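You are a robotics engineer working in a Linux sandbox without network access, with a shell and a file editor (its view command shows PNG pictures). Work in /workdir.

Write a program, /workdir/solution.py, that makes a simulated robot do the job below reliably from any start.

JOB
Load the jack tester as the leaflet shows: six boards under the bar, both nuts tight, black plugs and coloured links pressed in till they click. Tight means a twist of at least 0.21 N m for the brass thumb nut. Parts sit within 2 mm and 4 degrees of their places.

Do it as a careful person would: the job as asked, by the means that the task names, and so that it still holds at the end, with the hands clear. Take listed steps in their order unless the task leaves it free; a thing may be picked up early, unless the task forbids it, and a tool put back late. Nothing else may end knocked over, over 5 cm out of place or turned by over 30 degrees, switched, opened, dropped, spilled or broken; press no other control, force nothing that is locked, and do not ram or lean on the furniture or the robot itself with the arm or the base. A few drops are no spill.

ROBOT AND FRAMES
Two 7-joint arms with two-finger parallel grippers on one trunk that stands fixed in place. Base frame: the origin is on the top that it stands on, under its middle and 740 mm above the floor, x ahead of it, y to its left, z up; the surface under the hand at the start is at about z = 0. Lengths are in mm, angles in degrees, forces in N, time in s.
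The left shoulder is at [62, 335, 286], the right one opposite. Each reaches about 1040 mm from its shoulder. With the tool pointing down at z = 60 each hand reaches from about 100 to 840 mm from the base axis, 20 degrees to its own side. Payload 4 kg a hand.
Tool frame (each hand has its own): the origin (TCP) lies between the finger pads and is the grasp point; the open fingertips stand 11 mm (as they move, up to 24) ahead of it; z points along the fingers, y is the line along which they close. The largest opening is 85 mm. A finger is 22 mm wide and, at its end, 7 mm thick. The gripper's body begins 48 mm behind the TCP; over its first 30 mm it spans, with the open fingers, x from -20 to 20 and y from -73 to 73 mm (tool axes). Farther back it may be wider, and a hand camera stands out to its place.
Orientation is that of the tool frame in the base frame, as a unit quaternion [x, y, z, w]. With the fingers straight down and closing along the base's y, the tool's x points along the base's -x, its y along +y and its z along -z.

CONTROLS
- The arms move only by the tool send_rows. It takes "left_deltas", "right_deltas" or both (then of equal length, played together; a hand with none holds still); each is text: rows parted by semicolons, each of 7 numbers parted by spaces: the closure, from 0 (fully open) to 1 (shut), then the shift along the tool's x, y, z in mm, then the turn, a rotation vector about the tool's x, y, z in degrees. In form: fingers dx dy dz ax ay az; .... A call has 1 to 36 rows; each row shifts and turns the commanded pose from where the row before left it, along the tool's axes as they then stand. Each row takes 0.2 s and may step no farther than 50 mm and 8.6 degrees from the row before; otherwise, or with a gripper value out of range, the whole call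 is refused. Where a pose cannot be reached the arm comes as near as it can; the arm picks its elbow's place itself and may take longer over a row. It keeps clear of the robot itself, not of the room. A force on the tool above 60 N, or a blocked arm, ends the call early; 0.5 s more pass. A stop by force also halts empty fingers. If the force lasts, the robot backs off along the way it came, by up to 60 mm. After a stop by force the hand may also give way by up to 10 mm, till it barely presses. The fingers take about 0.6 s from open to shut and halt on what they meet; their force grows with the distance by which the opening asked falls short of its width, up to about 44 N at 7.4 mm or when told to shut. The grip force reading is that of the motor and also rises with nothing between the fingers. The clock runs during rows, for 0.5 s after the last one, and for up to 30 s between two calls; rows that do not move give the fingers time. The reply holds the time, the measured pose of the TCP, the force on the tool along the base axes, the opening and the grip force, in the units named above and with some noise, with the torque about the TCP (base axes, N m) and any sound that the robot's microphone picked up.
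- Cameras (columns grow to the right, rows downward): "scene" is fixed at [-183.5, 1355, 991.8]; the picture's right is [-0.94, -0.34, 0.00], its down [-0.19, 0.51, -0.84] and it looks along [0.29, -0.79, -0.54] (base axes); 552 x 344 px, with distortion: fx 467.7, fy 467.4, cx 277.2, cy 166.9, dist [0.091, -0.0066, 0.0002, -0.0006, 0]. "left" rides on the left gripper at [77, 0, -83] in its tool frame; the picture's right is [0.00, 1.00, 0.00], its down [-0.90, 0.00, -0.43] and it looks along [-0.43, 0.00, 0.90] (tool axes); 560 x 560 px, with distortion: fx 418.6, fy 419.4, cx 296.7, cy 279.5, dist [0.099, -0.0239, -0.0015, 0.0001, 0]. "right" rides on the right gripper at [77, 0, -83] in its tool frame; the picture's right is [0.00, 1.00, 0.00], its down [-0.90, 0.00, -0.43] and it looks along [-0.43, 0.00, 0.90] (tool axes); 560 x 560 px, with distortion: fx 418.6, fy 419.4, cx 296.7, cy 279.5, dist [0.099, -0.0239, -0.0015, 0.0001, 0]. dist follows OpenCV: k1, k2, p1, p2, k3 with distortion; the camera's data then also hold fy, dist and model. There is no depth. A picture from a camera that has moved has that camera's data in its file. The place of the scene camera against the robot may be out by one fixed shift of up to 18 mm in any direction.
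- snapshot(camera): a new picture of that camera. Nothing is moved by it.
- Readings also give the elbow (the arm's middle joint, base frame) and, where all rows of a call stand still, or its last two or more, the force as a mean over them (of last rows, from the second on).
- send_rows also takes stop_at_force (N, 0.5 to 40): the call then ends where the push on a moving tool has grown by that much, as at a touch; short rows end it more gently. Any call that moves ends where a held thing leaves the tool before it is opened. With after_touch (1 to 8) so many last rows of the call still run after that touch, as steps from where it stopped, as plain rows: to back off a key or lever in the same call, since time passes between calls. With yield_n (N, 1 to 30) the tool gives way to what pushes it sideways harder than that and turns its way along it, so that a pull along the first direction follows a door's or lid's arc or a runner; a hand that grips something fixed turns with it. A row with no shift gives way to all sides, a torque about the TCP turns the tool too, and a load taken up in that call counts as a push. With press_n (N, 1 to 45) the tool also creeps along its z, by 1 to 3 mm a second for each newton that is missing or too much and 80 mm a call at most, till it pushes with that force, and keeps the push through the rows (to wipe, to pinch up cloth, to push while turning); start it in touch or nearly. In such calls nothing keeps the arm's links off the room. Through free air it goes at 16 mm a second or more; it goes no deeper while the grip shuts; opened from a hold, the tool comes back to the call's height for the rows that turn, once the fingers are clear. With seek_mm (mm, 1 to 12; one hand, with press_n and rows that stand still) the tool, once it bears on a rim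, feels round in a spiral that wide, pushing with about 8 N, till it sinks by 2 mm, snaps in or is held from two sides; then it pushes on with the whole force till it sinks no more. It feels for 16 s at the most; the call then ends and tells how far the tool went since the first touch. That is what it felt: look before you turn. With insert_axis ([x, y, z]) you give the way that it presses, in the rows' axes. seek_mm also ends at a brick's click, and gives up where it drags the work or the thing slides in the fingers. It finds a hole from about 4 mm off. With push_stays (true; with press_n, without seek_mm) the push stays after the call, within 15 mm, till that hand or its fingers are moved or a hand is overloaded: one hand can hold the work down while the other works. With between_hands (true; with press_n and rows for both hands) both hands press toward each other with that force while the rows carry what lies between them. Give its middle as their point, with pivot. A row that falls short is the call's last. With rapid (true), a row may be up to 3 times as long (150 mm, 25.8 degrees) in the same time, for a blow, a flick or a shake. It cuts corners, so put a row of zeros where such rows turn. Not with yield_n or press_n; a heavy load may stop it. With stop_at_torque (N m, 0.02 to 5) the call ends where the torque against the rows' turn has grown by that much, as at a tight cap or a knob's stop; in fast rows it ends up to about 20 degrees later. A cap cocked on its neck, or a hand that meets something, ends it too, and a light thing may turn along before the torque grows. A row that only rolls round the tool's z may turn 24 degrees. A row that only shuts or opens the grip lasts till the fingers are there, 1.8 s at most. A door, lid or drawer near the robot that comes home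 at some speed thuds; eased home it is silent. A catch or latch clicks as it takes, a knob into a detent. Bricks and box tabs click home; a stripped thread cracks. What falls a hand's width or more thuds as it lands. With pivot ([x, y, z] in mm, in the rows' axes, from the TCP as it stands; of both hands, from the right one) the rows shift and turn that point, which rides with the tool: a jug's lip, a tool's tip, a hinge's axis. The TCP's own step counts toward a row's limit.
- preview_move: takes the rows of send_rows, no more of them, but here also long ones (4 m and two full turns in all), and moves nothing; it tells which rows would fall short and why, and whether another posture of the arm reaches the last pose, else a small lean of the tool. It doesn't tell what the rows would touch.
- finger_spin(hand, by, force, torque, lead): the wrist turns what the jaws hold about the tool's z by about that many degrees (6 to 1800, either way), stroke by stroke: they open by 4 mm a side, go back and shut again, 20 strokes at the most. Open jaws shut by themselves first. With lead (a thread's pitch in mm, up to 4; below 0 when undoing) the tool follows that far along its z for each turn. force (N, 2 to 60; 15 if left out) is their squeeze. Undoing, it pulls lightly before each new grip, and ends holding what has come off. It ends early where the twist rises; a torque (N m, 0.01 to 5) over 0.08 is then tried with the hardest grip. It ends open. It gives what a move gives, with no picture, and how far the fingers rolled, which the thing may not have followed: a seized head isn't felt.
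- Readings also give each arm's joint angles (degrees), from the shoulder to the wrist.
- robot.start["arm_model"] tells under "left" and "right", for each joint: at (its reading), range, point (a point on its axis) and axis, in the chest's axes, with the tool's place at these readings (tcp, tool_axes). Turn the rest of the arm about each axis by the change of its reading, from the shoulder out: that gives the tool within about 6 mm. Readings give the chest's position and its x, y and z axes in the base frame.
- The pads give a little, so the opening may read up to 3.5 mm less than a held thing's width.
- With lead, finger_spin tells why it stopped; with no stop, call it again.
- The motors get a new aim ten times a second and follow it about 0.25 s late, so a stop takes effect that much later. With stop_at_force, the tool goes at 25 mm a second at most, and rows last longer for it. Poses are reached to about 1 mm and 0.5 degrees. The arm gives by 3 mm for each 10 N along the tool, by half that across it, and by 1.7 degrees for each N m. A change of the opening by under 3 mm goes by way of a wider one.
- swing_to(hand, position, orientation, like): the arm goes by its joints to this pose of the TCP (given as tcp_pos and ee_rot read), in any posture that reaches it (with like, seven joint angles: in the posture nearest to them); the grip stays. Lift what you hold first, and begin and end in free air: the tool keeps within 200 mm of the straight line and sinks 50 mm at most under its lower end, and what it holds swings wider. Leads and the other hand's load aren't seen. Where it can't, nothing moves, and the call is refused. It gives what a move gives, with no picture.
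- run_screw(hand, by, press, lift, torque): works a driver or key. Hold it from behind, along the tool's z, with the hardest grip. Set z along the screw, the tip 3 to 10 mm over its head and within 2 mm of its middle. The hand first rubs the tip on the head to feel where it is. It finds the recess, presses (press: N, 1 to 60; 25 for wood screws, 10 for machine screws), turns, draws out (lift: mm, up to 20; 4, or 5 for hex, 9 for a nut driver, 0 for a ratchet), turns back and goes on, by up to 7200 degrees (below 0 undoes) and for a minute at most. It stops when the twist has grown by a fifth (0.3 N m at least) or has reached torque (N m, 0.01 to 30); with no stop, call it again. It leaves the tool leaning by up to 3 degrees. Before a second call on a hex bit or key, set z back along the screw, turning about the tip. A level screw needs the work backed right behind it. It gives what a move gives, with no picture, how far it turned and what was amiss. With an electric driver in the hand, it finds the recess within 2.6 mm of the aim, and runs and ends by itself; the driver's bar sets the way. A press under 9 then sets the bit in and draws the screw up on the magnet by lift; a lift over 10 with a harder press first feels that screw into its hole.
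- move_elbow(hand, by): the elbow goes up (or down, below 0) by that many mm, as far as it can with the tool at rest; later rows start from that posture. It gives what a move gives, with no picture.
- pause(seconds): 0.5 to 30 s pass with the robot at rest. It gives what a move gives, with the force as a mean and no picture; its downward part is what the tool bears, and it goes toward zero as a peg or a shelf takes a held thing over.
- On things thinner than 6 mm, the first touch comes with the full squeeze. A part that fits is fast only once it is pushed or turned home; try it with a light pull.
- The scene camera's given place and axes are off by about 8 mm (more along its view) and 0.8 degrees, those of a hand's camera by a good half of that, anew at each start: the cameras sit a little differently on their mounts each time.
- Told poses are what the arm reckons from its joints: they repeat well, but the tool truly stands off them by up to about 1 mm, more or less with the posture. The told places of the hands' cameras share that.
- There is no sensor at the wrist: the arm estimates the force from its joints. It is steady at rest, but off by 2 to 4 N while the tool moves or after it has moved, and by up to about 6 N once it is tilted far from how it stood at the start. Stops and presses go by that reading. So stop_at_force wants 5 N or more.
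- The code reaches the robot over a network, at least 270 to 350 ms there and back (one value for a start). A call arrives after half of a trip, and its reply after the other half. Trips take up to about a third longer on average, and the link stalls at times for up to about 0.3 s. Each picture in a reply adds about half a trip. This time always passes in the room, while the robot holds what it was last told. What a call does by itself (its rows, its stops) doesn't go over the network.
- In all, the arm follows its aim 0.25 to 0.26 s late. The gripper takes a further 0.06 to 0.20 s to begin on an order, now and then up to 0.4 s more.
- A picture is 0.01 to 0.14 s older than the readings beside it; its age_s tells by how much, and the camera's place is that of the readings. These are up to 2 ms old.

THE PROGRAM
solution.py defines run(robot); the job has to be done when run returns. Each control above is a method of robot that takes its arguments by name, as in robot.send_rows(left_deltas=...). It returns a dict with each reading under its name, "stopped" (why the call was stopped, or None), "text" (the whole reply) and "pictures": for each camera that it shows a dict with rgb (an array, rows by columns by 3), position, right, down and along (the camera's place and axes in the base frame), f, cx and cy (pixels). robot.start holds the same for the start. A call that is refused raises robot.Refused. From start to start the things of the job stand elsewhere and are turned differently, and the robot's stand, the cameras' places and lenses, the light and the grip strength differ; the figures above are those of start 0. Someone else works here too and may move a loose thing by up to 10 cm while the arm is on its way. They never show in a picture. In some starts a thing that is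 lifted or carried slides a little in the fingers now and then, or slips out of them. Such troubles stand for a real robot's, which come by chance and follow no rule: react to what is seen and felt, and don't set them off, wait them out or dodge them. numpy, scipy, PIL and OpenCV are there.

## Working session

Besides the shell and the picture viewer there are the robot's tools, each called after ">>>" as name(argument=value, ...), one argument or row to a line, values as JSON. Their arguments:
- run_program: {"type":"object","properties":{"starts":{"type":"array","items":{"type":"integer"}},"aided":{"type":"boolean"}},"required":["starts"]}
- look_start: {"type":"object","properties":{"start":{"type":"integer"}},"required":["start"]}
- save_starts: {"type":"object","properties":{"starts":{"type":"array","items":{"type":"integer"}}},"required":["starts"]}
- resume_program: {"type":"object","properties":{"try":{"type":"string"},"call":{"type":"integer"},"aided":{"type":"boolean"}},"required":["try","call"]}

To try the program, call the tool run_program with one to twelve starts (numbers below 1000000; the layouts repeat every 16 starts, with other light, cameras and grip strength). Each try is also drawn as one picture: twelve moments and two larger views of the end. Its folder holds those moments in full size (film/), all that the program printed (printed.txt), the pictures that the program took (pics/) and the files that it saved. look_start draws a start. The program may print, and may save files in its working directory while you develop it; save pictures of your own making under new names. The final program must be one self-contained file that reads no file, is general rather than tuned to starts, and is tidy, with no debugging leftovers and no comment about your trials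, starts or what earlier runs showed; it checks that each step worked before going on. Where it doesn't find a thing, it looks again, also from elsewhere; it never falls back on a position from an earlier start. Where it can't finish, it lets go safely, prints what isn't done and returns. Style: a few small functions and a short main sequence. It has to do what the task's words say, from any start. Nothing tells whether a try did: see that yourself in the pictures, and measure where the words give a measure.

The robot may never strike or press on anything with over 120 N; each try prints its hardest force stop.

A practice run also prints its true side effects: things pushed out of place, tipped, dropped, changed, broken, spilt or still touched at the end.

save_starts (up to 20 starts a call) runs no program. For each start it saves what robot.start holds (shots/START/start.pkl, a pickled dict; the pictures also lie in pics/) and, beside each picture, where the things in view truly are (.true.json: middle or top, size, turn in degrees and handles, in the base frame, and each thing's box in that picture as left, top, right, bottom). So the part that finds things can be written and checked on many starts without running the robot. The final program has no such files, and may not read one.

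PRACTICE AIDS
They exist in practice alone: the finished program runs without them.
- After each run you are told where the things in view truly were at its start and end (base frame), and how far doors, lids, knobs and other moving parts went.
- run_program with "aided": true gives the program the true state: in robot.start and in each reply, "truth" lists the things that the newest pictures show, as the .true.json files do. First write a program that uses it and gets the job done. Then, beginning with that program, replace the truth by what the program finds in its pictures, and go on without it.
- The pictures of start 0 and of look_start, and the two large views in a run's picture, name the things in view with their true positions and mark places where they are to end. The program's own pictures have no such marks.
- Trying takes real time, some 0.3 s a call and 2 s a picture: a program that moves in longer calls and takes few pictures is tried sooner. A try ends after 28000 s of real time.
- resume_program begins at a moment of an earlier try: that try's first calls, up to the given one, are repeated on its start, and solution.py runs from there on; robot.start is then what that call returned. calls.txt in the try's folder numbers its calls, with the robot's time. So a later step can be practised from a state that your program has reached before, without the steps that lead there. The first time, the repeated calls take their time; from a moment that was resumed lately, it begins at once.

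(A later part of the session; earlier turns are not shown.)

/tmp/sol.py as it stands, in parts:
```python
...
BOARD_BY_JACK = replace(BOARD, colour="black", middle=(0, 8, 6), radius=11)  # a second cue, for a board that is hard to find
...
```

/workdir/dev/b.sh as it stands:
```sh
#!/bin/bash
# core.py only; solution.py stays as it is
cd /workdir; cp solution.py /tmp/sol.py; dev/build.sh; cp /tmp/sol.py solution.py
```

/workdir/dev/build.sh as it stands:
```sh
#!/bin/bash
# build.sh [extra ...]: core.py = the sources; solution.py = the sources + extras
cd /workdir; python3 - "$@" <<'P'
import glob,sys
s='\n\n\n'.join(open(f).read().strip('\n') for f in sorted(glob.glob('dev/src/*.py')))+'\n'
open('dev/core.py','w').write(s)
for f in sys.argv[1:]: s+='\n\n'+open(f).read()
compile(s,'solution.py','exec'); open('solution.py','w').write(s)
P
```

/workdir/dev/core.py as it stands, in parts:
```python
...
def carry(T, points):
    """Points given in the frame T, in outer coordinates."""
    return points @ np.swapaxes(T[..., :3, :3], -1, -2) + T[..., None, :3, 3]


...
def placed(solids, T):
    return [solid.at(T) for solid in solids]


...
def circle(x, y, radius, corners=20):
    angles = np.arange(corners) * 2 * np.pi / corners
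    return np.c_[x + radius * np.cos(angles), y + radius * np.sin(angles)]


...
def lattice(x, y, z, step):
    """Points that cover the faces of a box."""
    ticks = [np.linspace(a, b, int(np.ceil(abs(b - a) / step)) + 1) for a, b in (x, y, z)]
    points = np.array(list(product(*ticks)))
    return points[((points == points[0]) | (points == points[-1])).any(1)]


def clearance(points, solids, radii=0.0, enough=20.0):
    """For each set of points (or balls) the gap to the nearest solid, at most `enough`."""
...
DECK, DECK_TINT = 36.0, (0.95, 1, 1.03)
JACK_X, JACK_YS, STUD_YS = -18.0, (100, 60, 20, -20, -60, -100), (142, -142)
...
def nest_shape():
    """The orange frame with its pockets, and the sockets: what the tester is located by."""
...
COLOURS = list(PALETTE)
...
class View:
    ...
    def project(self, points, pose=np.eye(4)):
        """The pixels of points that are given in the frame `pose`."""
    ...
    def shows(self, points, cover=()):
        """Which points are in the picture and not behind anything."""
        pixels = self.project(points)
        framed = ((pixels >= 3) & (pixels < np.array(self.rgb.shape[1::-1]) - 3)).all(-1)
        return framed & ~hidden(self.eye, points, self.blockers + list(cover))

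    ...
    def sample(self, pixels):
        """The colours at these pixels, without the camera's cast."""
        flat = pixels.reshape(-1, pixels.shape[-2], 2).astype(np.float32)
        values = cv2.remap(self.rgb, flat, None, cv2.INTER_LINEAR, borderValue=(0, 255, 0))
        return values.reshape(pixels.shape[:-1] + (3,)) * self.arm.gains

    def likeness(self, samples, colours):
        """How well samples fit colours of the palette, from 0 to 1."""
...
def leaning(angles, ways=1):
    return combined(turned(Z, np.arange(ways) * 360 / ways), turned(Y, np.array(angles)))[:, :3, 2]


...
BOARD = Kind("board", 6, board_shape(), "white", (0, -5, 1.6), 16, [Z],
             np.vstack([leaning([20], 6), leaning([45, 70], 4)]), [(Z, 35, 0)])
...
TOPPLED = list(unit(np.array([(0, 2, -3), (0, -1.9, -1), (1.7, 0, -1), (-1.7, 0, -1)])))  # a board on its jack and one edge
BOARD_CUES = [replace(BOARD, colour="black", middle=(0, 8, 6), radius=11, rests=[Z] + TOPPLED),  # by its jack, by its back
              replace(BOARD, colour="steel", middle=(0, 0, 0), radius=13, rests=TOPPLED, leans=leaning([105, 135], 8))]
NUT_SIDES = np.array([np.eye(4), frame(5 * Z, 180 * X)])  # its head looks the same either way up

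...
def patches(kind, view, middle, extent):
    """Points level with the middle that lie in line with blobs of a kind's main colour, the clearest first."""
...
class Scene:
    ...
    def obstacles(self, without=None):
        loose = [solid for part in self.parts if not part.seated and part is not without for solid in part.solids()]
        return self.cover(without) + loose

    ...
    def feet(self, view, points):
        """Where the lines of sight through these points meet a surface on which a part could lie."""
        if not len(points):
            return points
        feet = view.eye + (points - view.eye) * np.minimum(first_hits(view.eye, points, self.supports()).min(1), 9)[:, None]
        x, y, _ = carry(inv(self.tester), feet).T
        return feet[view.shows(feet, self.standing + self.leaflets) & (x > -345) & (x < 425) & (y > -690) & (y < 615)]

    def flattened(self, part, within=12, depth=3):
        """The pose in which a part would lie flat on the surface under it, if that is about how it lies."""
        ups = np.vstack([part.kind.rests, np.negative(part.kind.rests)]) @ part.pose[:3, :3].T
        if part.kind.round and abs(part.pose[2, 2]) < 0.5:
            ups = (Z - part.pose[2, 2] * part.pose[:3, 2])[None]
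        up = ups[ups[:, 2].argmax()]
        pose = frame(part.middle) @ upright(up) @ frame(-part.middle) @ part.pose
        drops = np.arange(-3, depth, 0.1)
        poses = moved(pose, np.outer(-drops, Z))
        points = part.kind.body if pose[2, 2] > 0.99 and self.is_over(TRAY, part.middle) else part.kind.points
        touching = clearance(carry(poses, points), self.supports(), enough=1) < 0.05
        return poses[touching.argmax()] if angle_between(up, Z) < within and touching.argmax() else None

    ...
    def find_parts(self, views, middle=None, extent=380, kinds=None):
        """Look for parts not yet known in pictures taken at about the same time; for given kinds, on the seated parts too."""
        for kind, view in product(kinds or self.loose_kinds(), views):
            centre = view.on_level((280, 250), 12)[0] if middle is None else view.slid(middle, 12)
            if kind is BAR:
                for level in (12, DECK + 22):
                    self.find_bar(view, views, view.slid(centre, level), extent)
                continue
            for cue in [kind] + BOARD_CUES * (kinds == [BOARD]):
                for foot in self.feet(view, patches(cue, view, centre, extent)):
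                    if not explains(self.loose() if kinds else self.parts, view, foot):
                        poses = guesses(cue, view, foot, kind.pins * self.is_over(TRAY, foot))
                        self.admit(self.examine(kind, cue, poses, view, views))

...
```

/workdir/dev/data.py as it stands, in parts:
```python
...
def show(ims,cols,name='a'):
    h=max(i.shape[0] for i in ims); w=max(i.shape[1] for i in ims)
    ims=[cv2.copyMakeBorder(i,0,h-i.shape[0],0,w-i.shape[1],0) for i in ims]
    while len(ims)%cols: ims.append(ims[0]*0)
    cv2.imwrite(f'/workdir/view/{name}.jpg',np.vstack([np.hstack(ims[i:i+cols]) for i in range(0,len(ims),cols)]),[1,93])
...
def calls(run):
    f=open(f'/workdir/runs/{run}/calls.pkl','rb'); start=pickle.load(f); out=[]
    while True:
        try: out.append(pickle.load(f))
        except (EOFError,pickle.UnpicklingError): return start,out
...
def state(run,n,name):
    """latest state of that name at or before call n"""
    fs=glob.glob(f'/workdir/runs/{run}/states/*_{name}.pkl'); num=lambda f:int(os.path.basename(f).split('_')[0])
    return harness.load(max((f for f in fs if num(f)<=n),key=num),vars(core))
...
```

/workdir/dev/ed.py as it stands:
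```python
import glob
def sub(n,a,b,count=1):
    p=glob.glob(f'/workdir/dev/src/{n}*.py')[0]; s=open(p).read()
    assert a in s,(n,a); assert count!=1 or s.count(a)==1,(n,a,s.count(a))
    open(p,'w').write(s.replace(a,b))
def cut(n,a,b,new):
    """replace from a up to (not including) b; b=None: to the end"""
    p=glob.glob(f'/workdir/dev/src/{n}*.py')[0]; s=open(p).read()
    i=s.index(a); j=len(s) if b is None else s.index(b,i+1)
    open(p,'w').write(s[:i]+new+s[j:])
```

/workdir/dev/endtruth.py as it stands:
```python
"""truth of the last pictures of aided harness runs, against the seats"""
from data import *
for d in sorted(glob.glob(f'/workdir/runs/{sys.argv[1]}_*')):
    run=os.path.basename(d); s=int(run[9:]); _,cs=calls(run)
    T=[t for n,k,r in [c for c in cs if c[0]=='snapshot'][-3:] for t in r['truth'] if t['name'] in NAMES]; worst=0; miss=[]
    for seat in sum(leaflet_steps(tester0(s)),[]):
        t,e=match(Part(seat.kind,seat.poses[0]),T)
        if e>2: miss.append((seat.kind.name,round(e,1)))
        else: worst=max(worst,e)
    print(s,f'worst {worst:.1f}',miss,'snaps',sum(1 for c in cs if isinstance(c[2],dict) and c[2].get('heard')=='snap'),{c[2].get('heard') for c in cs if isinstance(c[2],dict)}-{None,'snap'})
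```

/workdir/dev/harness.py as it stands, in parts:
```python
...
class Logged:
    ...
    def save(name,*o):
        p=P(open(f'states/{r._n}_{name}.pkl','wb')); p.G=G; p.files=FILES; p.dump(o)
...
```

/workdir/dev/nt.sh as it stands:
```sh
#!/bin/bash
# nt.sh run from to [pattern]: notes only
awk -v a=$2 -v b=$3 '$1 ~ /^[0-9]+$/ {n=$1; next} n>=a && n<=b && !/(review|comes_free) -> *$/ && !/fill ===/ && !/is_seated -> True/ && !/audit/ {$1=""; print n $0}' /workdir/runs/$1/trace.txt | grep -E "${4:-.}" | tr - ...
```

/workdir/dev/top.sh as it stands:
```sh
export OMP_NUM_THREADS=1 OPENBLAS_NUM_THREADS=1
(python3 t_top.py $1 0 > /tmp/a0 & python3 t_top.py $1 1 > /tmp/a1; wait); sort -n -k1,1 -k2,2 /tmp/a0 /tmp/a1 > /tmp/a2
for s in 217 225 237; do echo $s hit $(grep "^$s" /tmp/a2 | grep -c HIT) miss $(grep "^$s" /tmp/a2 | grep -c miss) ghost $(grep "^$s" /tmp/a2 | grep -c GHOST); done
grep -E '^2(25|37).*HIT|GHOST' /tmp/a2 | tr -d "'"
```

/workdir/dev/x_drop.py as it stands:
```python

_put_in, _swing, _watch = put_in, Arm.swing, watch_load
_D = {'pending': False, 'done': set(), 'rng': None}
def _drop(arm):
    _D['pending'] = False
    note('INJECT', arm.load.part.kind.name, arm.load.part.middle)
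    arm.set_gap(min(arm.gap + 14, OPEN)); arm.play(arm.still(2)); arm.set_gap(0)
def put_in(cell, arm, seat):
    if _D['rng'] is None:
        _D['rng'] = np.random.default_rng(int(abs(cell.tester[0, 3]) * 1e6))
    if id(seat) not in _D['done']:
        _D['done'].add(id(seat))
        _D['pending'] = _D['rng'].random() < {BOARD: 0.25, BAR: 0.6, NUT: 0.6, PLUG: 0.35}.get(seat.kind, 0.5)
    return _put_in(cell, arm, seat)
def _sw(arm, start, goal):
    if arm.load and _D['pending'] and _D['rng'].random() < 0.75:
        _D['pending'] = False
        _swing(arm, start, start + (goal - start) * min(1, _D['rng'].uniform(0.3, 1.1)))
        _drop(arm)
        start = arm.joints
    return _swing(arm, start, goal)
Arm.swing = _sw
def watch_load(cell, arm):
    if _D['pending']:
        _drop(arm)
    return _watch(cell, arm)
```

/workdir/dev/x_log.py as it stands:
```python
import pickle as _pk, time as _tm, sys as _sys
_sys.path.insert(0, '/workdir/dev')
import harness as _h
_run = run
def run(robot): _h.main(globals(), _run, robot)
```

```bash
cat /tmp/bash_jobs.1000/220567f4fc05/stdout
```

```text
040_start214 47s 18 MISS [] FALSE [] off [('plug', 4)]
040_start216 51s 18 MISS [] FALSE [] off []
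040_start222 60s 18 MISS [] FALSE [] off []
040_start224 56s 18 MISS [] FALSE [] off [('board', 3)]
040_start227 55s 18 MISS [] FALSE [] off []
040_start235 56s 17 MISS [] FALSE [('blue link', [54, 82, 19], 0.77, 3)] off [('board', 4), ('plug', 4)]
041_start240 49s 16 MISS [] FALSE [('blue link', [407, -140, 19], 0.77, 3), ('yellow link', [117, -251, 19], 0.81, 3)] off []
041_start242 45s 17 MISS [] FALSE [('yellow link', [461, -296, 19], 1.0, 1)] off [('plug', 5)]
041_start244 45s 18 MISS [] FALSE [] off [('bar', 4)]
041_start246 43s 17 MISS [] FALSE [('blue link', [376, -187, 20], 0.95, 3)] off [('plug', 3)]
041_start249 54s 18 MISS [] FALSE [] off []
040_start215 52s 18 MISS [('plug', [383, -185, 7])] FALSE [] off []
040_start217 61s 16 MISS [] FALSE [('blue link', [452, -283, 19], 0.67, 3), ('yellow link', [197, -348, 6], 0.96, 3)] off [('plug', 3)]
040_start223 53s 17 MISS [] FALSE [('blue link', [147, 75, 20], 0.72, 3)] off []
040_start225 57s 18 MISS [] FALSE [] off [('nut', 6)]
040_start229 50s 17 MISS [] FALSE [('blue link', [443, -230, 19], 0.79, 3)] off []
040_start237 55s 18 MISS [] FALSE [] off []
041_start241 56s 18 MISS [] FALSE [] off []
041_start243 44s 18 MISS [] FALSE [] off []
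041_start245 48s 18 MISS [] FALSE [] off []
041_start247 49s 16 MISS [] FALSE [('blue link', [405, -341, 15], 0.81, 3), ('yellow link', [491, -206, 20], 0.9, 3)] off []
041_start253 54s 18 MISS [] FALSE [] off []
2 pictures
```

```bash
cd /workdir/dev && grep "survey ->" ../runs/040_start215/trace.txt | tr ' ' '\n' | grep plug; ./nt.sh 040_start215 0 1190 '\+plug' 140; ./build.sh dev/x_drop.py dev/x_log.py; cp -r src ../keep/src_042; rm -rf ../runs/041_*/raw ../runs/040_*/raw
```

```text
plug[-154,35,7]t91s0.88
plug[-185,-95,7]t90s0.79
plug[181,-66,6]t90s0.78
plug[185,-293,6]t90s0.96
plug[-193,-225,6]t90s0.83
265 review -> +plug[88,126,31]t31s0.54
428 review -> -nut[-19,-156,95]t0s0.00 +nut[-46,-257,25]t0s1.00 +plug[67,-181,6]t90s0.87
601 review -> -plug[-99,-60,67]t91s0.00 +plug[-91,-61,6]t90s0.81
726 review -> -plug[182,302,100]t90s0.00 +plug[181,302,6]t90s0.77
793 review -> -plug[136,-179,10]t90s0.00 +plug[124,-188,6]t90s0.84
832 review -> -plug[2,-177,117]t47s0.00 +plug[-30,-186,7]t90s0.68
853 review -> -plug[180,-320,6]t90s0.00 +plug[176,-325,7]t91s0.87
945 review -> -plug[-112,-116,6]t90s0.00 +plug[-87,-69,6]t90s0.86
1020 review -> -plug[-86,-180,7]t90s0.00 +plug[-82,-162,7]t90s0.80
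```

>>> run_program(
  starts=[248,250,251,252,254,255,256,257,258,263],
  aided=true,
)

```text
start 248: the program ran to its end; ended at 2740 s after 1067 calls; force stops 0; side effects: none; picture: runs/042_start248/film.png
truly, at the start (base frame, mm): jack board middle [211.0, -21.0, 9.0], turned 61.0 degrees; jack board middle [327.0, 144.0, 15.0], turned 179.0 degrees; jack board middle [53.0, 172.0, 9.0], turned 63.0 degrees; jack board middle [475.0, 151.0, 9.0], turned 24.0 degrees; clamp bar middle [455.0, -105.0, 21.0], turned -90.0 degrees; brass thumb nut middle [434.0, -411.0, 8.0], turned 61.0 degrees; brass thumb nut middle [202.0, -407.0, 8.0], turned 165.0 degrees; black test plug middle [215.0, -183.0, 7.0], turned -88.0 degrees; black test plug middle [161.0, -356.0, 7.0], turned -117.0 degrees; black test plug middle [517.0, -391.0, 7.0], turned 3.0 degrees; black test plug middle [277.0, -290.0, 6.0], turned 103.0 degrees; black test plug middle [348.0, -440.0, 7.0], turned 69.0 degrees; black test plug middle [279.0, -457.0, 7.0], turned -107.0 degrees; red link plug middle [444.0, -307.0, 7.0], turned -42.0 degrees; yellow link plug middle [210.0, -489.0, 20.0], turned 34.0 degrees; blue link plug middle [499.0, -177.0, 20.0], turned 122.0 degrees
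truly, at the end (base frame, mm): jack board middle [289.0, -45.0, 45.0], turned -90.0 degrees; jack board middle [289.0, -5.0, 45.0], turned -90.0 degrees; jack board middle [289.0, -85.0, 45.0], turned -90.0 degrees; clamp bar middle [297.0, -105.0, 50.0], turned -90.0 degrees; brass thumb nut middle [297.0, 37.0, 62.0], turned 113.0 degrees; black test plug middle [297.0, -45.0, 62.0], turned -86.0 degrees; black test plug middle [297.0, -85.0, 62.0], turned -155.0 degrees; black test plug middle [297.0, -5.0, 62.0], turned -24.0 degrees; red link plug middle [360.0, -15.0, 43.0], turned -90.0 degrees; yellow link plug middle [360.0, -105.0, 43.0], turned 90.0 degrees; blue link plug middle [360.0, -195.0, 44.0], turned 90.0 degrees; steel axle middle [260.0, -581.0, 22.0], turned -90.0 degrees; steel axle middle [260.0, -539.0, 22.0], turned -90.0 degrees; steel axle middle [260.0, -497.0, 22.0], turned -90.0 degrees; red crank handle middle [315.0, -623.0, 24.0], turned -90.0 degrees; brass spacer middle [315.0, -581.0, 16.0], turned -90.0 degrees
The tester is loaded.
real 2303 s, cpu 206 s

start 250: the program ran to its end; ended at 3293 s after 1300 calls; force stops 0; side effects: none; picture: runs/042_start250/film.png
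truly, at the start (base frame, mm): jack board middle [412.0, 406.0, 9.0], turned -52.0 degrees; jack board middle [228.0, 347.0, 9.0], turned -102.0 degrees; jack board middle [187.0, 23.0, 9.0], turned 130.0 degrees; jack board middle [511.0, 234.0, 9.0], turned -81.0 degrees; jack board middle [168.0, 108.0, 9.0], turned -19.0 degrees; clamp bar middle [455.0, -5.0, 21.0], turned -90.0 degrees; brass thumb nut middle [434.0, -357.0, 8.0], turned 34.0 degrees; brass thumb nut middle [295.0, -238.0, 25.0], turned -82.0 degrees; black test plug middle [255.0, -348.0, 6.0], turned -179.0 degrees; black test plug middle [186.0, -79.0, 7.0], turned -75.0 degrees; black test plug middle [354.0, -362.0, 6.0], turned 95.0 degrees; black test plug middle [348.0, -186.0, 18.0], turned 137.0 degrees; black test plug middle [217.0, -282.0, 24.0], turned 175.0 degrees; red link plug middle [163.0, -291.0, 20.0], turned -48.0 degrees; yellow link plug middle [437.0, -235.0, 20.0], turned -19.0 degrees; blue link plug middle [124.0, -119.0, 20.0], turned -100.0 degrees
truly, at the end (base frame, mm): jack board middle [289.0, -25.0, 45.0], turned -90.0 degrees; jack board middle [289.0, -105.0, 45.0], turned -90.0 degrees; jack board middle [289.0, 15.0, 45.0], turned -90.0 degrees; jack board middle [289.0, 55.0, 45.0], turned -90.0 degrees; jack board middle [289.0, -65.0, 45.0], turned -90.0 degrees; jack board middle [289.0, 95.0, 45.0], turned -90.0 degrees; clamp bar middle [297.0, -5.0, 50.0], turned -90.0 degrees; brass thumb nut middle [297.0, 137.0, 62.0], turned -132.0 degrees; black test plug middle [297.0, 15.0, 62.0], turned 40.0 degrees; black test plug middle [297.0, 96.0, 62.0], turned 174.0 degrees; black test plug middle [297.0, 55.0, 62.0], turned 110.0 degrees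; black test plug middle [297.0, -25.0, 62.0], turned 29.0 degrees; red link plug middle [360.0, 85.0, 43.0], turned 90.0 degrees; yellow link plug middle [360.0, -5.0, 43.0], turned 90.0 degrees; steel axle middle [260.0, -523.0, 22.0], turned -90.0 degrees; steel axle middle [260.0, -481.0, 22.0], turned -90.0 degrees
The tester is loaded.
real 2649 s, cpu 196 s

start 251: the program ran to its end; ended at 3866 s after 1549 calls; force stops 0; side effects: none; picture: runs/042_start251/film.png
truly, at the start (base frame, mm): jack board middle [401.0, 620.0, 14.0], turned -72.0 degrees; jack board middle [329.0, 486.0, 14.0], turned -92.0 degrees; jack board middle [325.0, 697.0, 9.0], turned 152.0 degrees; jack board middle [182.0, 363.0, 9.0], turned 140.0 degrees; clamp bar middle [485.0, 133.0, 7.0], turned -89.0 degrees; brass thumb nut middle [442.0, -60.0, 8.0], turned -80.0 degrees; brass thumb nut middle [175.0, -16.0, 8.0], turned -135.0 degrees; black test plug middle [225.0, 189.0, 7.0], turned -159.0 degrees; black test plug middle [260.0, -3.0, 25.0], turned 80.0 degrees; black test plug middle [278.0, 115.0, 7.0], turned 112.0 degrees; black test plug middle [442.0, 126.0, 6.0], turned 51.0 degrees; black test plug middle [414.0, 258.0, 8.0], turned 56.0 degrees; red link plug middle [194.0, 61.0, 7.0], turned 108.0 degrees; yellow link plug middle [155.0, 191.0, 20.0], turned -140.0 degrees; blue link plug middle [55.0, 82.0, 20.0], turned -75.0 degrees; black push rivet middle [370.0, -97.0, 12.0], turned -90.0 degrees
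truly, at the end (base frame, mm): jack board middle [289.0, 355.0, 45.0], turned -90.0 degrees; jack board middle [289.0, 275.0, 45.0], turned -90.0 degrees; jack board middle [289.0, 395.0, 45.0], turned -90.0 degrees; jack board middle [289.0, 235.0, 45.0], turned -90.0 degrees; jack board middle [289.0, 315.0, 45.0], turned -90.0 degrees; jack board middle [289.0, 195.0, 45.0], turned -90.0 degrees; clamp bar middle [297.0, 295.0, 50.0], turned -90.0 degrees; brass thumb nut middle [297.0, 437.0, 62.0], turned -32.0 degrees; brass thumb nut middle [297.0, 153.0, 62.0], turned -172.0 degrees; black test plug middle [297.0, 196.0, 62.0], turned 135.0 degrees; black test plug middle [297.0, 395.0, 62.0], turned 161.0 degrees; black test plug middle [297.0, 235.0, 62.0], turned 178.0 degrees; black test plug middle [297.0, 315.0, 62.0], turned -149.0 degrees; black test plug middle [297.0, 275.0, 62.0], turned 124.0 degrees; black test plug middle [297.0, 355.0, 62.0], turned 129.0 degrees; red link plug middle [360.0, 385.0, 43.0], turned -90.0 degrees
The tester is loaded.
real 3043 s, cpu 295 s

start 252: the program ran to its end; ended at 3752 s after 1474 calls; force stops 0; side effects: none; picture: runs/042_start252/film.png
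truly, at the start (base frame, mm): jack board middle [225.0, 93.0, 15.0], turned 105.0 degrees; jack board middle [108.0, 193.0, 9.0], turned -8.0 degrees; jack board middle [122.0, 58.0, 9.0], turned 33.0 degrees; jack board middle [25.0, -142.0, 9.0], turned -145.0 degrees; jack board middle [134.0, -56.0, 9.0], turned 33.0 degrees; jack board middle [439.0, 66.0, 9.0], turned -152.0 degrees; clamp bar middle [405.0, -155.0, 21.0], turned -90.0 degrees; brass thumb nut middle [149.0, -375.0, 8.0], turned -106.0 degrees; brass thumb nut middle [447.0, -114.0, 8.0], turned 13.0 degrees; black test plug middle [402.0, -404.0, 7.0], turned 137.0 degrees; black test plug middle [143.0, -142.0, 7.0], turned 139.0 degrees; black test plug middle [437.0, -474.0, 7.0], turned -6.0 degrees; black test plug middle [443.0, -155.0, 7.0], turned -170.0 degrees; black test plug middle [-21.0, -316.0, 7.0], turned -148.0 degrees; black test plug middle [92.0, -530.0, 7.0], turned -19.0 degrees; red link plug middle [415.0, -351.0, 20.0], turned -53.0 degrees
truly, at the end (base frame, mm): jack board middle [239.0, -95.0, 45.0], turned -90.0 degrees; jack board middle [239.0, -175.0, 45.0], turned -90.0 degrees; jack board middle [239.0, -135.0, 45.0], turned -90.0 degrees; jack board middle [239.0, -255.0, 45.0], turned -90.0 degrees; jack board middle [239.0, -55.0, 45.0], turned -90.0 degrees; jack board middle [239.0, -215.0, 45.0], turned -90.0 degrees; clamp bar middle [248.0, -155.0, 50.0], turned -90.0 degrees; brass thumb nut middle [247.0, -297.0, 62.0], turned 17.0 degrees; brass thumb nut middle [247.0, -13.0, 62.0], turned -75.0 degrees; black test plug middle [247.0, -175.0, 62.0], turned -118.0 degrees; black test plug middle [247.0, -255.0, 62.0], turned 46.0 degrees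; black test plug middle [247.0, -55.0, 62.0], turned -156.0 degrees; black test plug middle [247.0, -215.0, 62.0], turned -21.0 degrees; black test plug middle [247.0, -135.0, 62.0], turned 137.0 degrees; black test plug middle [247.0, -95.0, 62.0], turned -118.0 degrees; red link plug middle [310.0, -65.0, 43.0], turned -90.0 degrees
The tester is loaded.
real 3027 s, cpu 310 s

start 254: the program ran to its end; ended at 1941 s after 768 calls; force stops 0; side effects: none; picture: runs/042_start254/film.png
truly, at the start (base frame, mm): jack board middle [172.0, 901.0, 9.0], turned 77.0 degrees; jack board middle [126.0, 660.0, 9.0], turned -70.0 degrees; jack board middle [438.0, 887.0, 9.0], turned -175.0 degrees; jack board middle [140.0, 725.0, 9.0], turned 116.0 degrees; jack board middle [464.0, 735.0, 9.0], turned 0.0 degrees; jack board middle [295.0, 750.0, 15.0], turned -14.0 degrees; clamp bar middle [455.0, 495.0, 21.0], turned -90.0 degrees; brass thumb nut middle [209.0, 219.0, 11.0], turned -16.0 degrees; brass thumb nut middle [267.0, 159.0, 8.0], turned -113.0 degrees; black test plug middle [164.0, 559.0, 7.0], turned 84.0 degrees; black test plug middle [63.0, 223.0, 7.0], turned -38.0 degrees; black test plug middle [462.0, 251.0, 7.0], turned -62.0 degrees; black test plug middle [382.0, 318.0, 7.0], turned 97.0 degrees; black test plug middle [443.0, 122.0, 7.0], turned -63.0 degrees; black test plug middle [320.0, 197.0, 25.0], turned -100.0 degrees; red link plug middle [105.0, 439.0, 20.0], turned -158.0 degrees
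truly, at the end (base frame, mm): jack board middle [301.0, 599.0, 58.0], turned -25.0 degrees; jack board middle [289.0, 515.0, 45.0], turned -90.0 degrees; jack board middle [289.0, 435.0, 45.0], turned -90.0 degrees; jack board middle [289.0, 555.0, 45.0], turned -91.0 degrees; jack board middle [289.0, 475.0, 45.0], turned -90.0 degrees; jack board middle [288.0, 595.0, 45.0], turned -89.0 degrees; clamp bar middle [455.0, 495.0, 21.0], turned -90.0 degrees; brass thumb nut middle [209.0, 219.0, 11.0], turned -16.0 degrees; brass thumb nut middle [267.0, 159.0, 8.0], turned -113.0 degrees; black test plug middle [164.0, 559.0, 7.0], turned 84.0 degrees; black test plug middle [63.0, 223.0, 7.0], turned -38.0 degrees; black test plug middle [462.0, 251.0, 7.0], turned -62.0 degrees; black test plug middle [382.0, 318.0, 7.0], turned 97.0 degrees; black test plug middle [443.0, 122.0, 7.0], turned -63.0 degrees; black test plug middle [320.0, 197.0, 25.0], turned -100.0 degrees; yellow link plug middle [128.0, 251.0, 20.0], turned -103.0 degrees
Not done, because no loose board is in sight: board, bar, nut, nut, plug, plug, plug, plug, plug, plug, blue link, yellow link, red link
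real 1936 s, cpu 412 s

start 255: the program ran to its end; ended at 2668 s after 1047 calls; force stops 0; side effects: none; picture: runs/042_start255/film.png
truly, at the start (base frame, mm): jack board middle [164.0, 431.0, 9.0], turned -41.0 degrees; jack board middle [286.0, 291.0, 15.0], turned 17.0 degrees; jack board middle [86.0, 242.0, 9.0], turned -113.0 degrees; jack board middle [377.0, 295.0, 15.0], turned 15.0 degrees; jack board middle [284.0, 358.0, 15.0], turned 26.0 degrees; jack board middle [456.0, 319.0, 9.0], turned 30.0 degrees; clamp bar middle [455.0, 95.0, 21.0], turned -90.0 degrees; brass thumb nut middle [431.0, -198.0, 11.0], turned -82.0 degrees; brass thumb nut middle [241.0, -250.0, 8.0], turned -117.0 degrees; black test plug middle [443.0, -100.0, 7.0], turned -109.0 degrees; black test plug middle [122.0, -253.0, 7.0], turned 97.0 degrees; black test plug middle [124.0, 12.0, 7.0], turned -77.0 degrees; black test plug middle [190.0, 140.0, 7.0], turned -23.0 degrees; black test plug middle [199.0, -171.0, 7.0], turned -16.0 degrees; black test plug middle [190.0, 20.0, 7.0], turned -5.0 degrees; red link plug middle [126.0, -172.0, 20.0], turned 150.0 degrees
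truly, at the end (base frame, mm): jack board middle [289.0, -5.0, 45.0], turned -90.0 degrees; jack board middle [289.0, 115.0, 45.0], turned -89.0 degrees; jack board middle [289.0, 75.0, 45.0], turned -90.0 degrees; jack board middle [289.0, 155.0, 45.0], turned -90.0 degrees; jack board middle [289.0, 35.0, 45.0], turned -90.0 degrees; jack board middle [289.0, 195.0, 45.0], turned -90.0 degrees; clamp bar middle [298.0, 95.0, 50.0], turned -90.0 degrees; brass thumb nut middle [297.0, -47.0, 62.0], turned -12.0 degrees; brass thumb nut middle [297.0, 237.0, 62.0], turned -86.0 degrees; black test plug middle [297.0, 35.0, 62.0], turned -171.0 degrees; black test plug middle [297.0, 155.0, 63.0], turned -52.0 degrees; black test plug middle [297.0, 75.0, 62.0], turned 146.0 degrees; black test plug middle [297.0, 115.0, 62.0], turned 173.0 degrees; black test plug middle [297.0, -5.0, 62.0], turned -41.0 degrees; black test plug middle [297.0, 195.0, 62.0], turned 169.0 degrees; red link plug middle [360.0, 185.0, 43.0], turned 90.0 degrees
The tester is loaded.
real 2352 s, cpu 149 s

start 256: the program ran to its end; ended at 3822 s after 1375 calls; force stops 0; side effects: none; picture: runs/042_start256/film.png
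truly, at the start (base frame, mm): jack board middle [370.0, 186.0, 15.0], turned -15.0 degrees; jack board middle [272.0, 264.0, 15.0], turned -79.0 degrees; jack board middle [217.0, 321.0, 14.0], turned -106.0 degrees; jack board middle [171.0, -56.0, 9.0], turned -70.0 degrees; jack board middle [409.0, 327.0, 13.0], turned -152.0 degrees; jack board middle [280.0, 386.0, 9.0], turned 135.0 degrees; clamp bar middle [486.0, -59.0, 8.0], turned -87.0 degrees; brass thumb nut middle [487.0, -295.0, 8.0], turned 119.0 degrees; brass thumb nut middle [206.0, -203.0, 14.0], turned 72.0 degrees; black test plug middle [90.0, -46.0, 7.0], turned -71.0 degrees; black test plug middle [91.0, -166.0, 7.0], turned 153.0 degrees; black test plug middle [445.0, -303.0, 6.0], turned 90.0 degrees; black test plug middle [480.0, -245.0, 7.0], turned -110.0 degrees; black test plug middle [218.0, -107.0, 7.0], turned 100.0 degrees; black test plug middle [413.0, -54.0, 7.0], turned 167.0 degrees; blue link plug middle [406.0, -141.0, 20.0], turned 110.0 degrees
truly, at the end (base frame, mm): jack board middle [289.0, 55.0, 45.0], turned -89.0 degrees; jack board middle [289.0, -105.0, 45.0], turned -90.0 degrees; jack board middle [289.0, -25.0, 45.0], turned -89.0 degrees; jack board middle [289.0, 95.0, 45.0], turned -90.0 degrees; jack board middle [289.0, -65.0, 45.0], turned -90.0 degrees; jack board middle [289.0, 15.0, 45.0], turned -90.0 degrees; clamp bar middle [297.0, -5.0, 50.0], turned -90.0 degrees; brass thumb nut middle [297.0, -147.0, 62.0], turned 137.0 degrees; brass thumb nut middle [297.0, 137.0, 62.0], turned -157.0 degrees; black test plug middle [297.0, -65.0, 62.0], turned -56.0 degrees; black test plug middle [297.0, 55.0, 62.0], turned 79.0 degrees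; black test plug middle [297.0, 15.0, 62.0], turned 136.0 degrees; black test plug middle [297.0, 95.0, 62.0], turned 131.0 degrees; black test plug middle [297.0, -25.0, 62.0], turned 36.0 degrees; black test plug middle [297.0, -105.0, 62.0], turned -170.0 degrees; red link plug middle [360.0, 85.0, 43.0], turned 90.0 degrees
The tester is loaded.
real 3134 s, cpu 209 s

start 257: the program ran to its end; ended at 3190 s after 1221 calls; force stops 0; side effects: none; picture: runs/042_start257/film.png
truly, at the start (base frame, mm): jack board middle [473.0, 268.0, 9.0], turned -154.0 degrees; jack board middle [259.0, 270.0, 15.0], turned 169.0 degrees; jack board middle [431.0, 386.0, 9.0], turned 109.0 degrees; jack board middle [172.0, 104.0, 9.0], turned 166.0 degrees; jack board middle [71.0, 153.0, 9.0], turned -20.0 degrees; jack board middle [479.0, 200.0, 9.0], turned 3.0 degrees; clamp bar middle [455.0, -5.0, 21.0], turned -90.0 degrees; brass thumb nut middle [183.0, -330.0, 8.0], turned 147.0 degrees; black test plug middle [494.0, -79.0, 8.0], turned -93.0 degrees; black test plug middle [210.0, -192.0, 7.0], turned -105.0 degrees; black test plug middle [449.0, -277.0, 6.0], turned 1.0 degrees; black test plug middle [480.0, -239.0, 7.0], turned -73.0 degrees; black test plug middle [439.0, -192.0, 7.0], turned -122.0 degrees; red link plug middle [100.0, -253.0, 20.0], turned -134.0 degrees; yellow link plug middle [234.0, -345.0, 20.0], turned 73.0 degrees; leaflet middle [629.0, -5.0, 133.0], turned -90.0 degrees
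truly, at the end (base frame, mm): jack board middle [289.0, 95.0, 45.0], turned -90.0 degrees; jack board middle [289.0, -105.0, 45.0], turned -90.0 degrees; jack board middle [289.0, 15.0, 45.0], turned -90.0 degrees; jack board middle [289.0, -25.0, 45.0], turned -90.0 degrees; jack board middle [289.0, -65.0, 45.0], turned -90.0 degrees; jack board middle [289.0, 55.0, 45.0], turned -90.0 degrees; clamp bar middle [297.0, -4.0, 50.0], turned -90.0 degrees; brass thumb nut middle [297.0, 137.0, 62.0], turned 67.0 degrees; brass thumb nut middle [297.0, -147.0, 62.0], turned 2.0 degrees; black test plug middle [297.0, 95.0, 62.0], turned -117.0 degrees; black test plug middle [297.0, -65.0, 62.0], turned -115.0 degrees; black test plug middle [297.0, 55.0, 62.0], turned 180.0 degrees; black test plug middle [297.0, -25.0, 62.0], turned 57.0 degrees; black test plug middle [297.0, 15.0, 62.0], turned 165.0 degrees; black test plug middle [298.0, -105.0, 62.0], turned 72.0 degrees; red link plug middle [360.0, 85.0, 43.0], turned -90.0 degrees
The tester is loaded.
real 2499 s, cpu 195 s

start 258: the program ran to its end; ended at 2815 s after 1029 calls; force stops 0; side effects: none; picture: runs/042_start258/film.png
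truly, at the start (base frame, mm): jack board middle [111.0, 213.0, 9.0], turned -1.0 degrees; jack board middle [300.0, 306.0, 15.0], turned 147.0 degrees; jack board middle [482.0, 316.0, 9.0], turned -180.0 degrees; jack board middle [483.0, 468.0, 9.0], turned 70.0 degrees; jack board middle [435.0, 382.0, 13.0], turned -26.0 degrees; jack board middle [383.0, 508.0, 9.0], turned -171.0 degrees; clamp bar middle [455.0, 95.0, 21.0], turned -90.0 degrees; brass thumb nut middle [409.0, -22.0, 8.0], turned -48.0 degrees; brass thumb nut middle [408.0, 105.0, 8.0], turned 117.0 degrees; black test plug middle [436.0, -241.0, 6.0], turned -135.0 degrees; black test plug middle [135.0, -78.0, 7.0], turned -61.0 degrees; black test plug middle [446.0, -100.0, 7.0], turned 38.0 degrees; black test plug middle [532.0, -175.0, 7.0], turned -155.0 degrees; black test plug middle [118.0, 5.0, 7.0], turned 67.0 degrees; black test plug middle [278.0, -249.0, 6.0], turned -91.0 degrees; red link plug middle [408.0, -74.0, 7.0], turned 0.0 degrees
truly, at the end (base frame, mm): jack board middle [289.0, 35.0, 45.0], turned -90.0 degrees; jack board middle [289.0, 75.0, 45.0], turned -90.0 degrees; jack board middle [288.0, 155.0, 45.0], turned -90.0 degrees; jack board middle [289.0, -5.0, 45.0], turned -90.0 degrees; jack board middle [289.0, 115.0, 45.0], turned -89.0 degrees; jack board middle [289.0, 195.0, 45.0], turned -90.0 degrees; clamp bar middle [297.0, 95.0, 50.0], turned -90.0 degrees; brass thumb nut middle [297.0, -47.0, 62.0], turned -87.0 degrees; brass thumb nut middle [297.0, 237.0, 62.0], turned 111.0 degrees; black test plug middle [297.0, 76.0, 62.0], turned -44.0 degrees; black test plug middle [297.0, 115.0, 62.0], turned 173.0 degrees; black test plug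 middle [297.0, 195.0, 62.0], turned -121.0 degrees; black test plug middle [297.0, 35.0, 62.0], turned -122.0 degrees; black test plug middle [296.0, 155.0, 63.0], turned 159.0 degrees; black test plug middle [297.0, -5.0, 62.0], turned -76.0 degrees; red link plug middle [360.0, 185.0, 43.0], turned -90.0 degrees
The tester is loaded.
real 2408 s, cpu 160 s

start 263: the program ran to its end; ended at 3279 s after 1255 calls; force stops 0; side effects: none; picture: runs/042_start263/film.png
truly, at the start (base frame, mm): jack board middle [376.0, 328.0, 13.0], turned -174.0 degrees; jack board middle [138.0, 103.0, 9.0], turned 173.0 degrees; jack board middle [153.0, 257.0, 9.0], turned 75.0 degrees; jack board middle [478.0, 269.0, 9.0], turned -160.0 degrees; jack board middle [408.0, 146.0, 9.0], turned -171.0 degrees; jack board middle [272.0, 203.0, 15.0], turned -143.0 degrees; clamp bar middle [455.0, -5.0, 21.0], turned -90.0 degrees; brass thumb nut middle [210.0, -202.0, 11.0], turned 175.0 degrees; brass thumb nut middle [180.0, -336.0, 8.0], turned 38.0 degrees; black test plug middle [496.0, -71.0, 7.0], turned 148.0 degrees; black test plug middle [131.0, -100.0, 7.0], turned -97.0 degrees; black test plug middle [500.0, -298.0, 7.0], turned -50.0 degrees; black test plug middle [383.0, -186.0, 7.0], turned -117.0 degrees; black test plug middle [161.0, 30.0, 7.0], turned -109.0 degrees; red link plug middle [266.0, -356.0, 20.0], turned 117.0 degrees; yellow link plug middle [491.0, -207.0, 20.0], turned -59.0 degrees
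truly, at the end (base frame, mm): jack board middle [289.0, -65.0, 45.0], turned -90.0 degrees; jack board middle [289.0, 55.0, 45.0], turned -90.0 degrees; jack board middle [289.0, -105.0, 45.0], turned -90.0 degrees; jack board middle [289.0, -25.0, 45.0], turned -90.0 degrees; jack board middle [289.0, 15.0, 45.0], turned -90.0 degrees; jack board middle [289.0, 95.0, 45.0], turned -90.0 degrees; clamp bar middle [297.0, -4.0, 50.0], turned -90.0 degrees; brass thumb nut middle [297.0, -147.0, 62.0], turned 161.0 degrees; brass thumb nut middle [297.0, 137.0, 62.0], turned 49.0 degrees; black test plug middle [297.0, -65.0, 63.0], turned 132.0 degrees; black test plug middle [297.0, -25.0, 62.0], turned 139.0 degrees; black test plug middle [297.0, 55.0, 62.0], turned -160.0 degrees; black test plug middle [297.0, -105.0, 62.0], turned 60.0 degrees; black test plug middle [297.0, 15.0, 62.0], turned -174.0 degrees; black test plug middle [297.0, 95.0, 62.0], turned 153.0 degrees; red link plug middle [360.0, 85.0, 43.0], turned -90.0 degrees
The tester is loaded.
real 2528 s, cpu 178 s
```

```bash
cd /workdir/dev && ./build.sh; python3 endtruth.py 042; grep -c INJECT ../runs/042*/trace.txt | tr '\n' ' '; ./nt.sh 042_start254 0 800 'INJECT|PRINT|take |review.*board' 150; S=250 FAR=330 python3 crop.py 042_start254 301 599 58 45 100 800 12
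```

```text
248 worst 0.5 [('blue link', 99), ('yellow link', 99)] snaps 9 {'thud'}
250 worst 1.1 [('blue link', 99), ('yellow link', 99)] snaps 9 {'thud'}
251 worst 1.1 [('blue link', 99), ('yellow link', 99)] snaps 9 set()
252 worst 1.0 [('blue link', 99), ('yellow link', 99)] snaps 9 set()
254 worst 1.1 [('board', np.float64(40.0)), ('bar', np.float64(160.6)), ('nut', np.float64(430.1)), ('nut', np.float64(168.1)), ('plug', np.float64(148.5)), ('plug', np.float64(144.2)), ('plug', np.float64(150.7)), ('plug', np.float64(166.8)), ('plug', np.float64(154.9)), ('plug', np.float64(127.4)), ('blue link', 99), ('yellow link', 99), ('red link', np.float64(294.7))] snaps 0 set()
255 worst 1.0 [('blue link', 99), ('yellow link', 99)] snaps 9 {'thud'}
256 worst 0.5 [('blue link', 99), ('yellow link', 99)] snaps 9 {'thud'}
257 worst 1.1 [('blue link', 99), ('yellow link', 99)] snaps 9 {'thud'}
258 worst 1.1 [('blue link', 99), ('yellow link', 99)] snaps 9 {'thud'}
263 worst 1.0 [('blue link', 99), ('yellow link', 99)] snaps 9 {'thud'}
../runs/042_start248/trace.txt:4 ../runs/042_start250/trace.txt:7 ../runs/042_start251/trace.txt:5 ../runs/042_start252/trace.txt:4 ../runs/042_start254/trace.txt:3 ../runs/042_start255/trace.txt:5 ../runs/042_start256/trace.txt:5 ../runs/042_start257/trace.txt:7 ../runs/042_start258/trace.txt:6 ../runs/042_start263/trace.txt:8 42 take board[149,240,0]t0s0.79
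54 INJECT board [314.8 620.4 107.5]
57 PRINT Trying again: the board slipped out of the fingers.
72 review -> -board[5,127,106]t0s0.00
76 PRINT Trying again: no board is where one was expected.
80 take board[-20,255,7]t1s0.83
116 take board[-175,231,0]t0s0.85
135 INJECT board [283.8 555.7 77.7]
138 PRINT Trying again: the board slipped out of the fingers.
146 review -> -board[-26,61,76]t0s0.00 +board[-15,50,39]t1s0.77
146 take board[-15,50,39]t1s0.77
177 take board[-189,165,0]t0s0.87
204 take board[-143,406,0]t0s0.81
218 INJECT board [317.3 615.9 108.3]
221 PRINT Trying again: the board slipped out of the fingers.
230 review -> -board[5,126,107]t0s0.00
234 review -> +board[22,138,56]t119s0.80
234 PRINT Trying again: no board is where one was expected.
239 take board[22,138,57]t118s0.71
257 review -> -board[20,380,14]t14s0.00 +board[19,382,0]t0s0.88
257 take board[19,382,0]t0s0.88
287 take board[123,392,1]t1s0.75
561 review -> +board[-32,-519,15]t69s0.71
565 review -> -board[-32,-519,15]t69s0.00
569 PRINT Trying again: no board is where one was expected.
763 PRINT Not done, because no loose board is in sight: board, bar, nut, nut, plug, plug, plug, plug, plug, plug, blue link, yellow link, red link
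269 269
29
```

View /workdir/view/a.jpg

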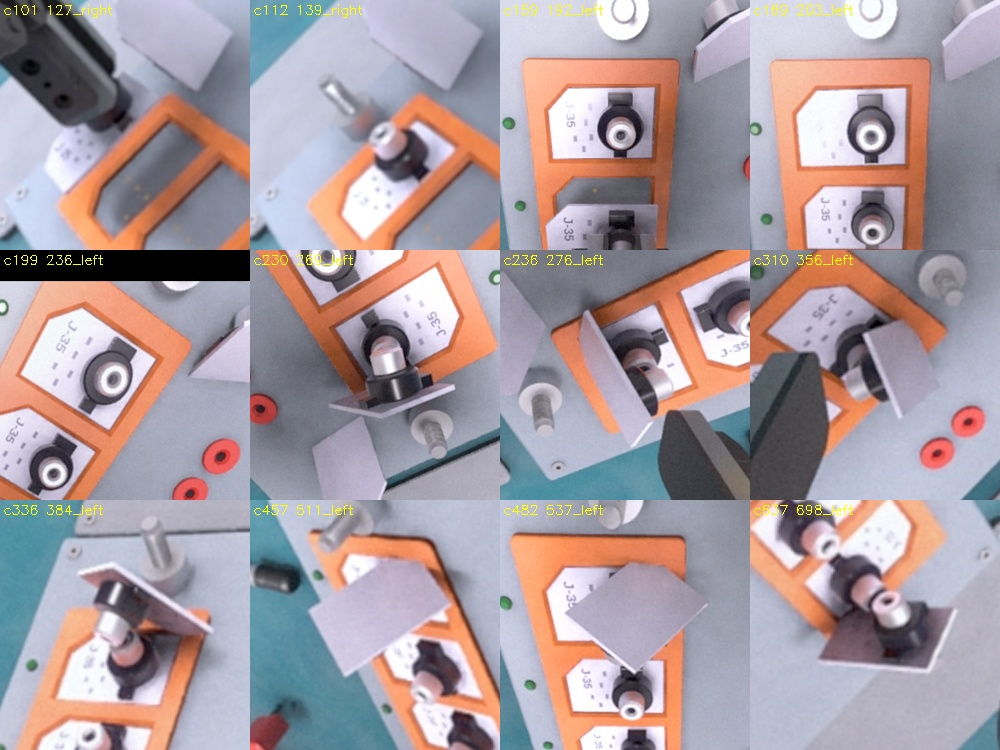

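```bash
cd /workdir/dev && python3 - <<'E'
from ed import *
sub(50,'''                for foot in self.feet(view, patches(cue, view, centre, extent)):
''','''                spots = [patches(cue, view, centre, extent)] + ([self.blots(view)] if cue is BOARD_BY_BACK else [])
                for foot in self.feet(view, np.vstack(spots)):
''')
sub(50,'[kind] + BOARD_CUES * (kinds == [BOARD])','[kind] + [BOARD_BY_JACK, BOARD_BY_BACK] * (kinds == [BOARD])')
cut(50,'BOARD_CUES = ','NUT_SIDES','''BOARD_BY_JACK = replace(BOARD, colour="black", middle=(0, 8, 6), radius=11, rests=[Z] + TOPPLED)  # cues for a lost board
BOARD_BY_BACK = replace(BOARD, colour="steel", middle=(0, 0, 0), radius=13, rests=TOPPLED, leans=leaning([105, 135], 8))
''')
sub(50,'''    def flattened(self,''','''    def blots(self, view):
        """A grid of points round those places of the orange nest that something unknown hides in this picture."""
        points = carry(self.tester, np.vstack([lattice((-53, 1), (y - 20, y + 20), (DECK + 2, DECK + 2), 3) for y in JACK_YS]))
        points = points[clearance(points[:, None], placed(nest_shape(), self.tester)) < 0]
        plain = view.likeness(view.sample(view.project(points)), COLOURS.index("orange")) < 0.4
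        points = points[plain & view.shows(points + Z, self.obstacles())]
        grid = carry(self.tester, lattice((-60, 20), (-140, 140), (DECK + 2, DECK + 2), 10))
        return grid[(norm(grid[:, None] - points, axis=2) < 17).sum(1) > 8]

    def flattened(self,''')
E
./b.sh; sed -i "s/^CASES=.*/CASES=[('042_start254',220,(-14,104,58)),('040_start237',180,(-21,48,48))]/" t_top.py; sed -i 's/217 225 237/254 237/; s/2(25|37)/2(54|37)/' top.sh
cat > t_y.py <<'E'
from data import *
ims=[]
for run,ns in (('042_start254',(230,234,239,320,340,460,485,640)),('040_start237',(188,193,278,300))):
    for n in ns:
        cell,views=state(run,n,'review')[:2]
        for v in views:
            b=cell.blots(v); im=v.rgb[:,:,::-1].copy()
            for u in v.project(b) if len(b) else []: cv2.circle(im,(int(u[0]),int(u[1])),3,(255,0,0),-1)
            im=cv2.resize(im,(250,250),interpolation=cv2.INTER_AREA); cv2.putText(im,f'{n}:{len(b)}',(3,14),0,0.5,(0,255,255),1); ims.append(im)
show(ims,6)
E
python3 t_y.py
```

```text
Traceback (most recent call last):
  File "/workdir/dev/t_y.py", line 7, in <module>
    b=cell.blots(v); im=v.rgb[:,:,::-1].copy()
  File "/workdir/dev/core.py", line 1098, in blots
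    plain = view.likeness(view.sample(view.project(points)), COLOURS.index("orange")) < 0.4
                          ~~~~~~~~~~~^^^^^^^^^^^^^^^^^^^^^^
  File "/workdir/dev/core.py", line 660, in sample
    values = cv2.remap(self.rgb, flat, None, cv2.INTER_LINEAR, borderValue=(0, 255, 0))
                       ^^^^^^^^
  File "/workdir/dev/harness.py", line 26, in get
    v.file=f=r; r=v.__dict__['rgb']=cv2.GaussianBlur(np.load(f),(0,0),0.6); FILES[id(r)]=f
                                                     ~~~~~~~^^^
FileNotFoundError: [Errno 2] No such file or directory: '/workdir/runs/040_start237/raw/185.npy'
```

View /workdir/view/a.jpg

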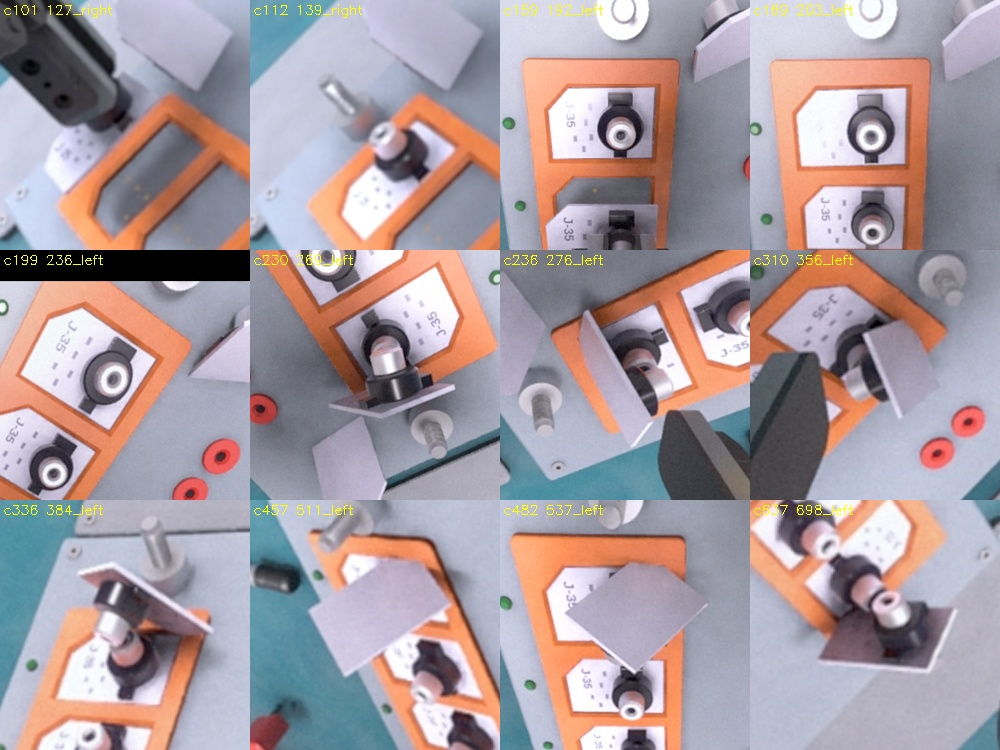

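```bash
cd /workdir/dev && python3 - <<'E'
import glob,os,cv2,numpy as np
run='040_start237'
snaps=[int(l.split()[0]) for l in open(f'/workdir/runs/{run}/calls.txt') if 'snapshot' in l]
fs=[f for f in sorted(glob.glob(f'/workdir/runs/{run}/pics/*.json'),key=lambda f:int(os.path.basename(f).split('_')[0])) if 'true' not in f][3:]
os.makedirs(f'/workdir/runs/{run}/raw',exist_ok=True)
for f,n in zip(fs,snaps): np.save(f'/workdir/runs/{run}/raw/{n}.npy',cv2.imread(f[:-5]+'.png')[:,:,::-1].copy())
E
python3 t_y.py
```

```text
(no output)
```

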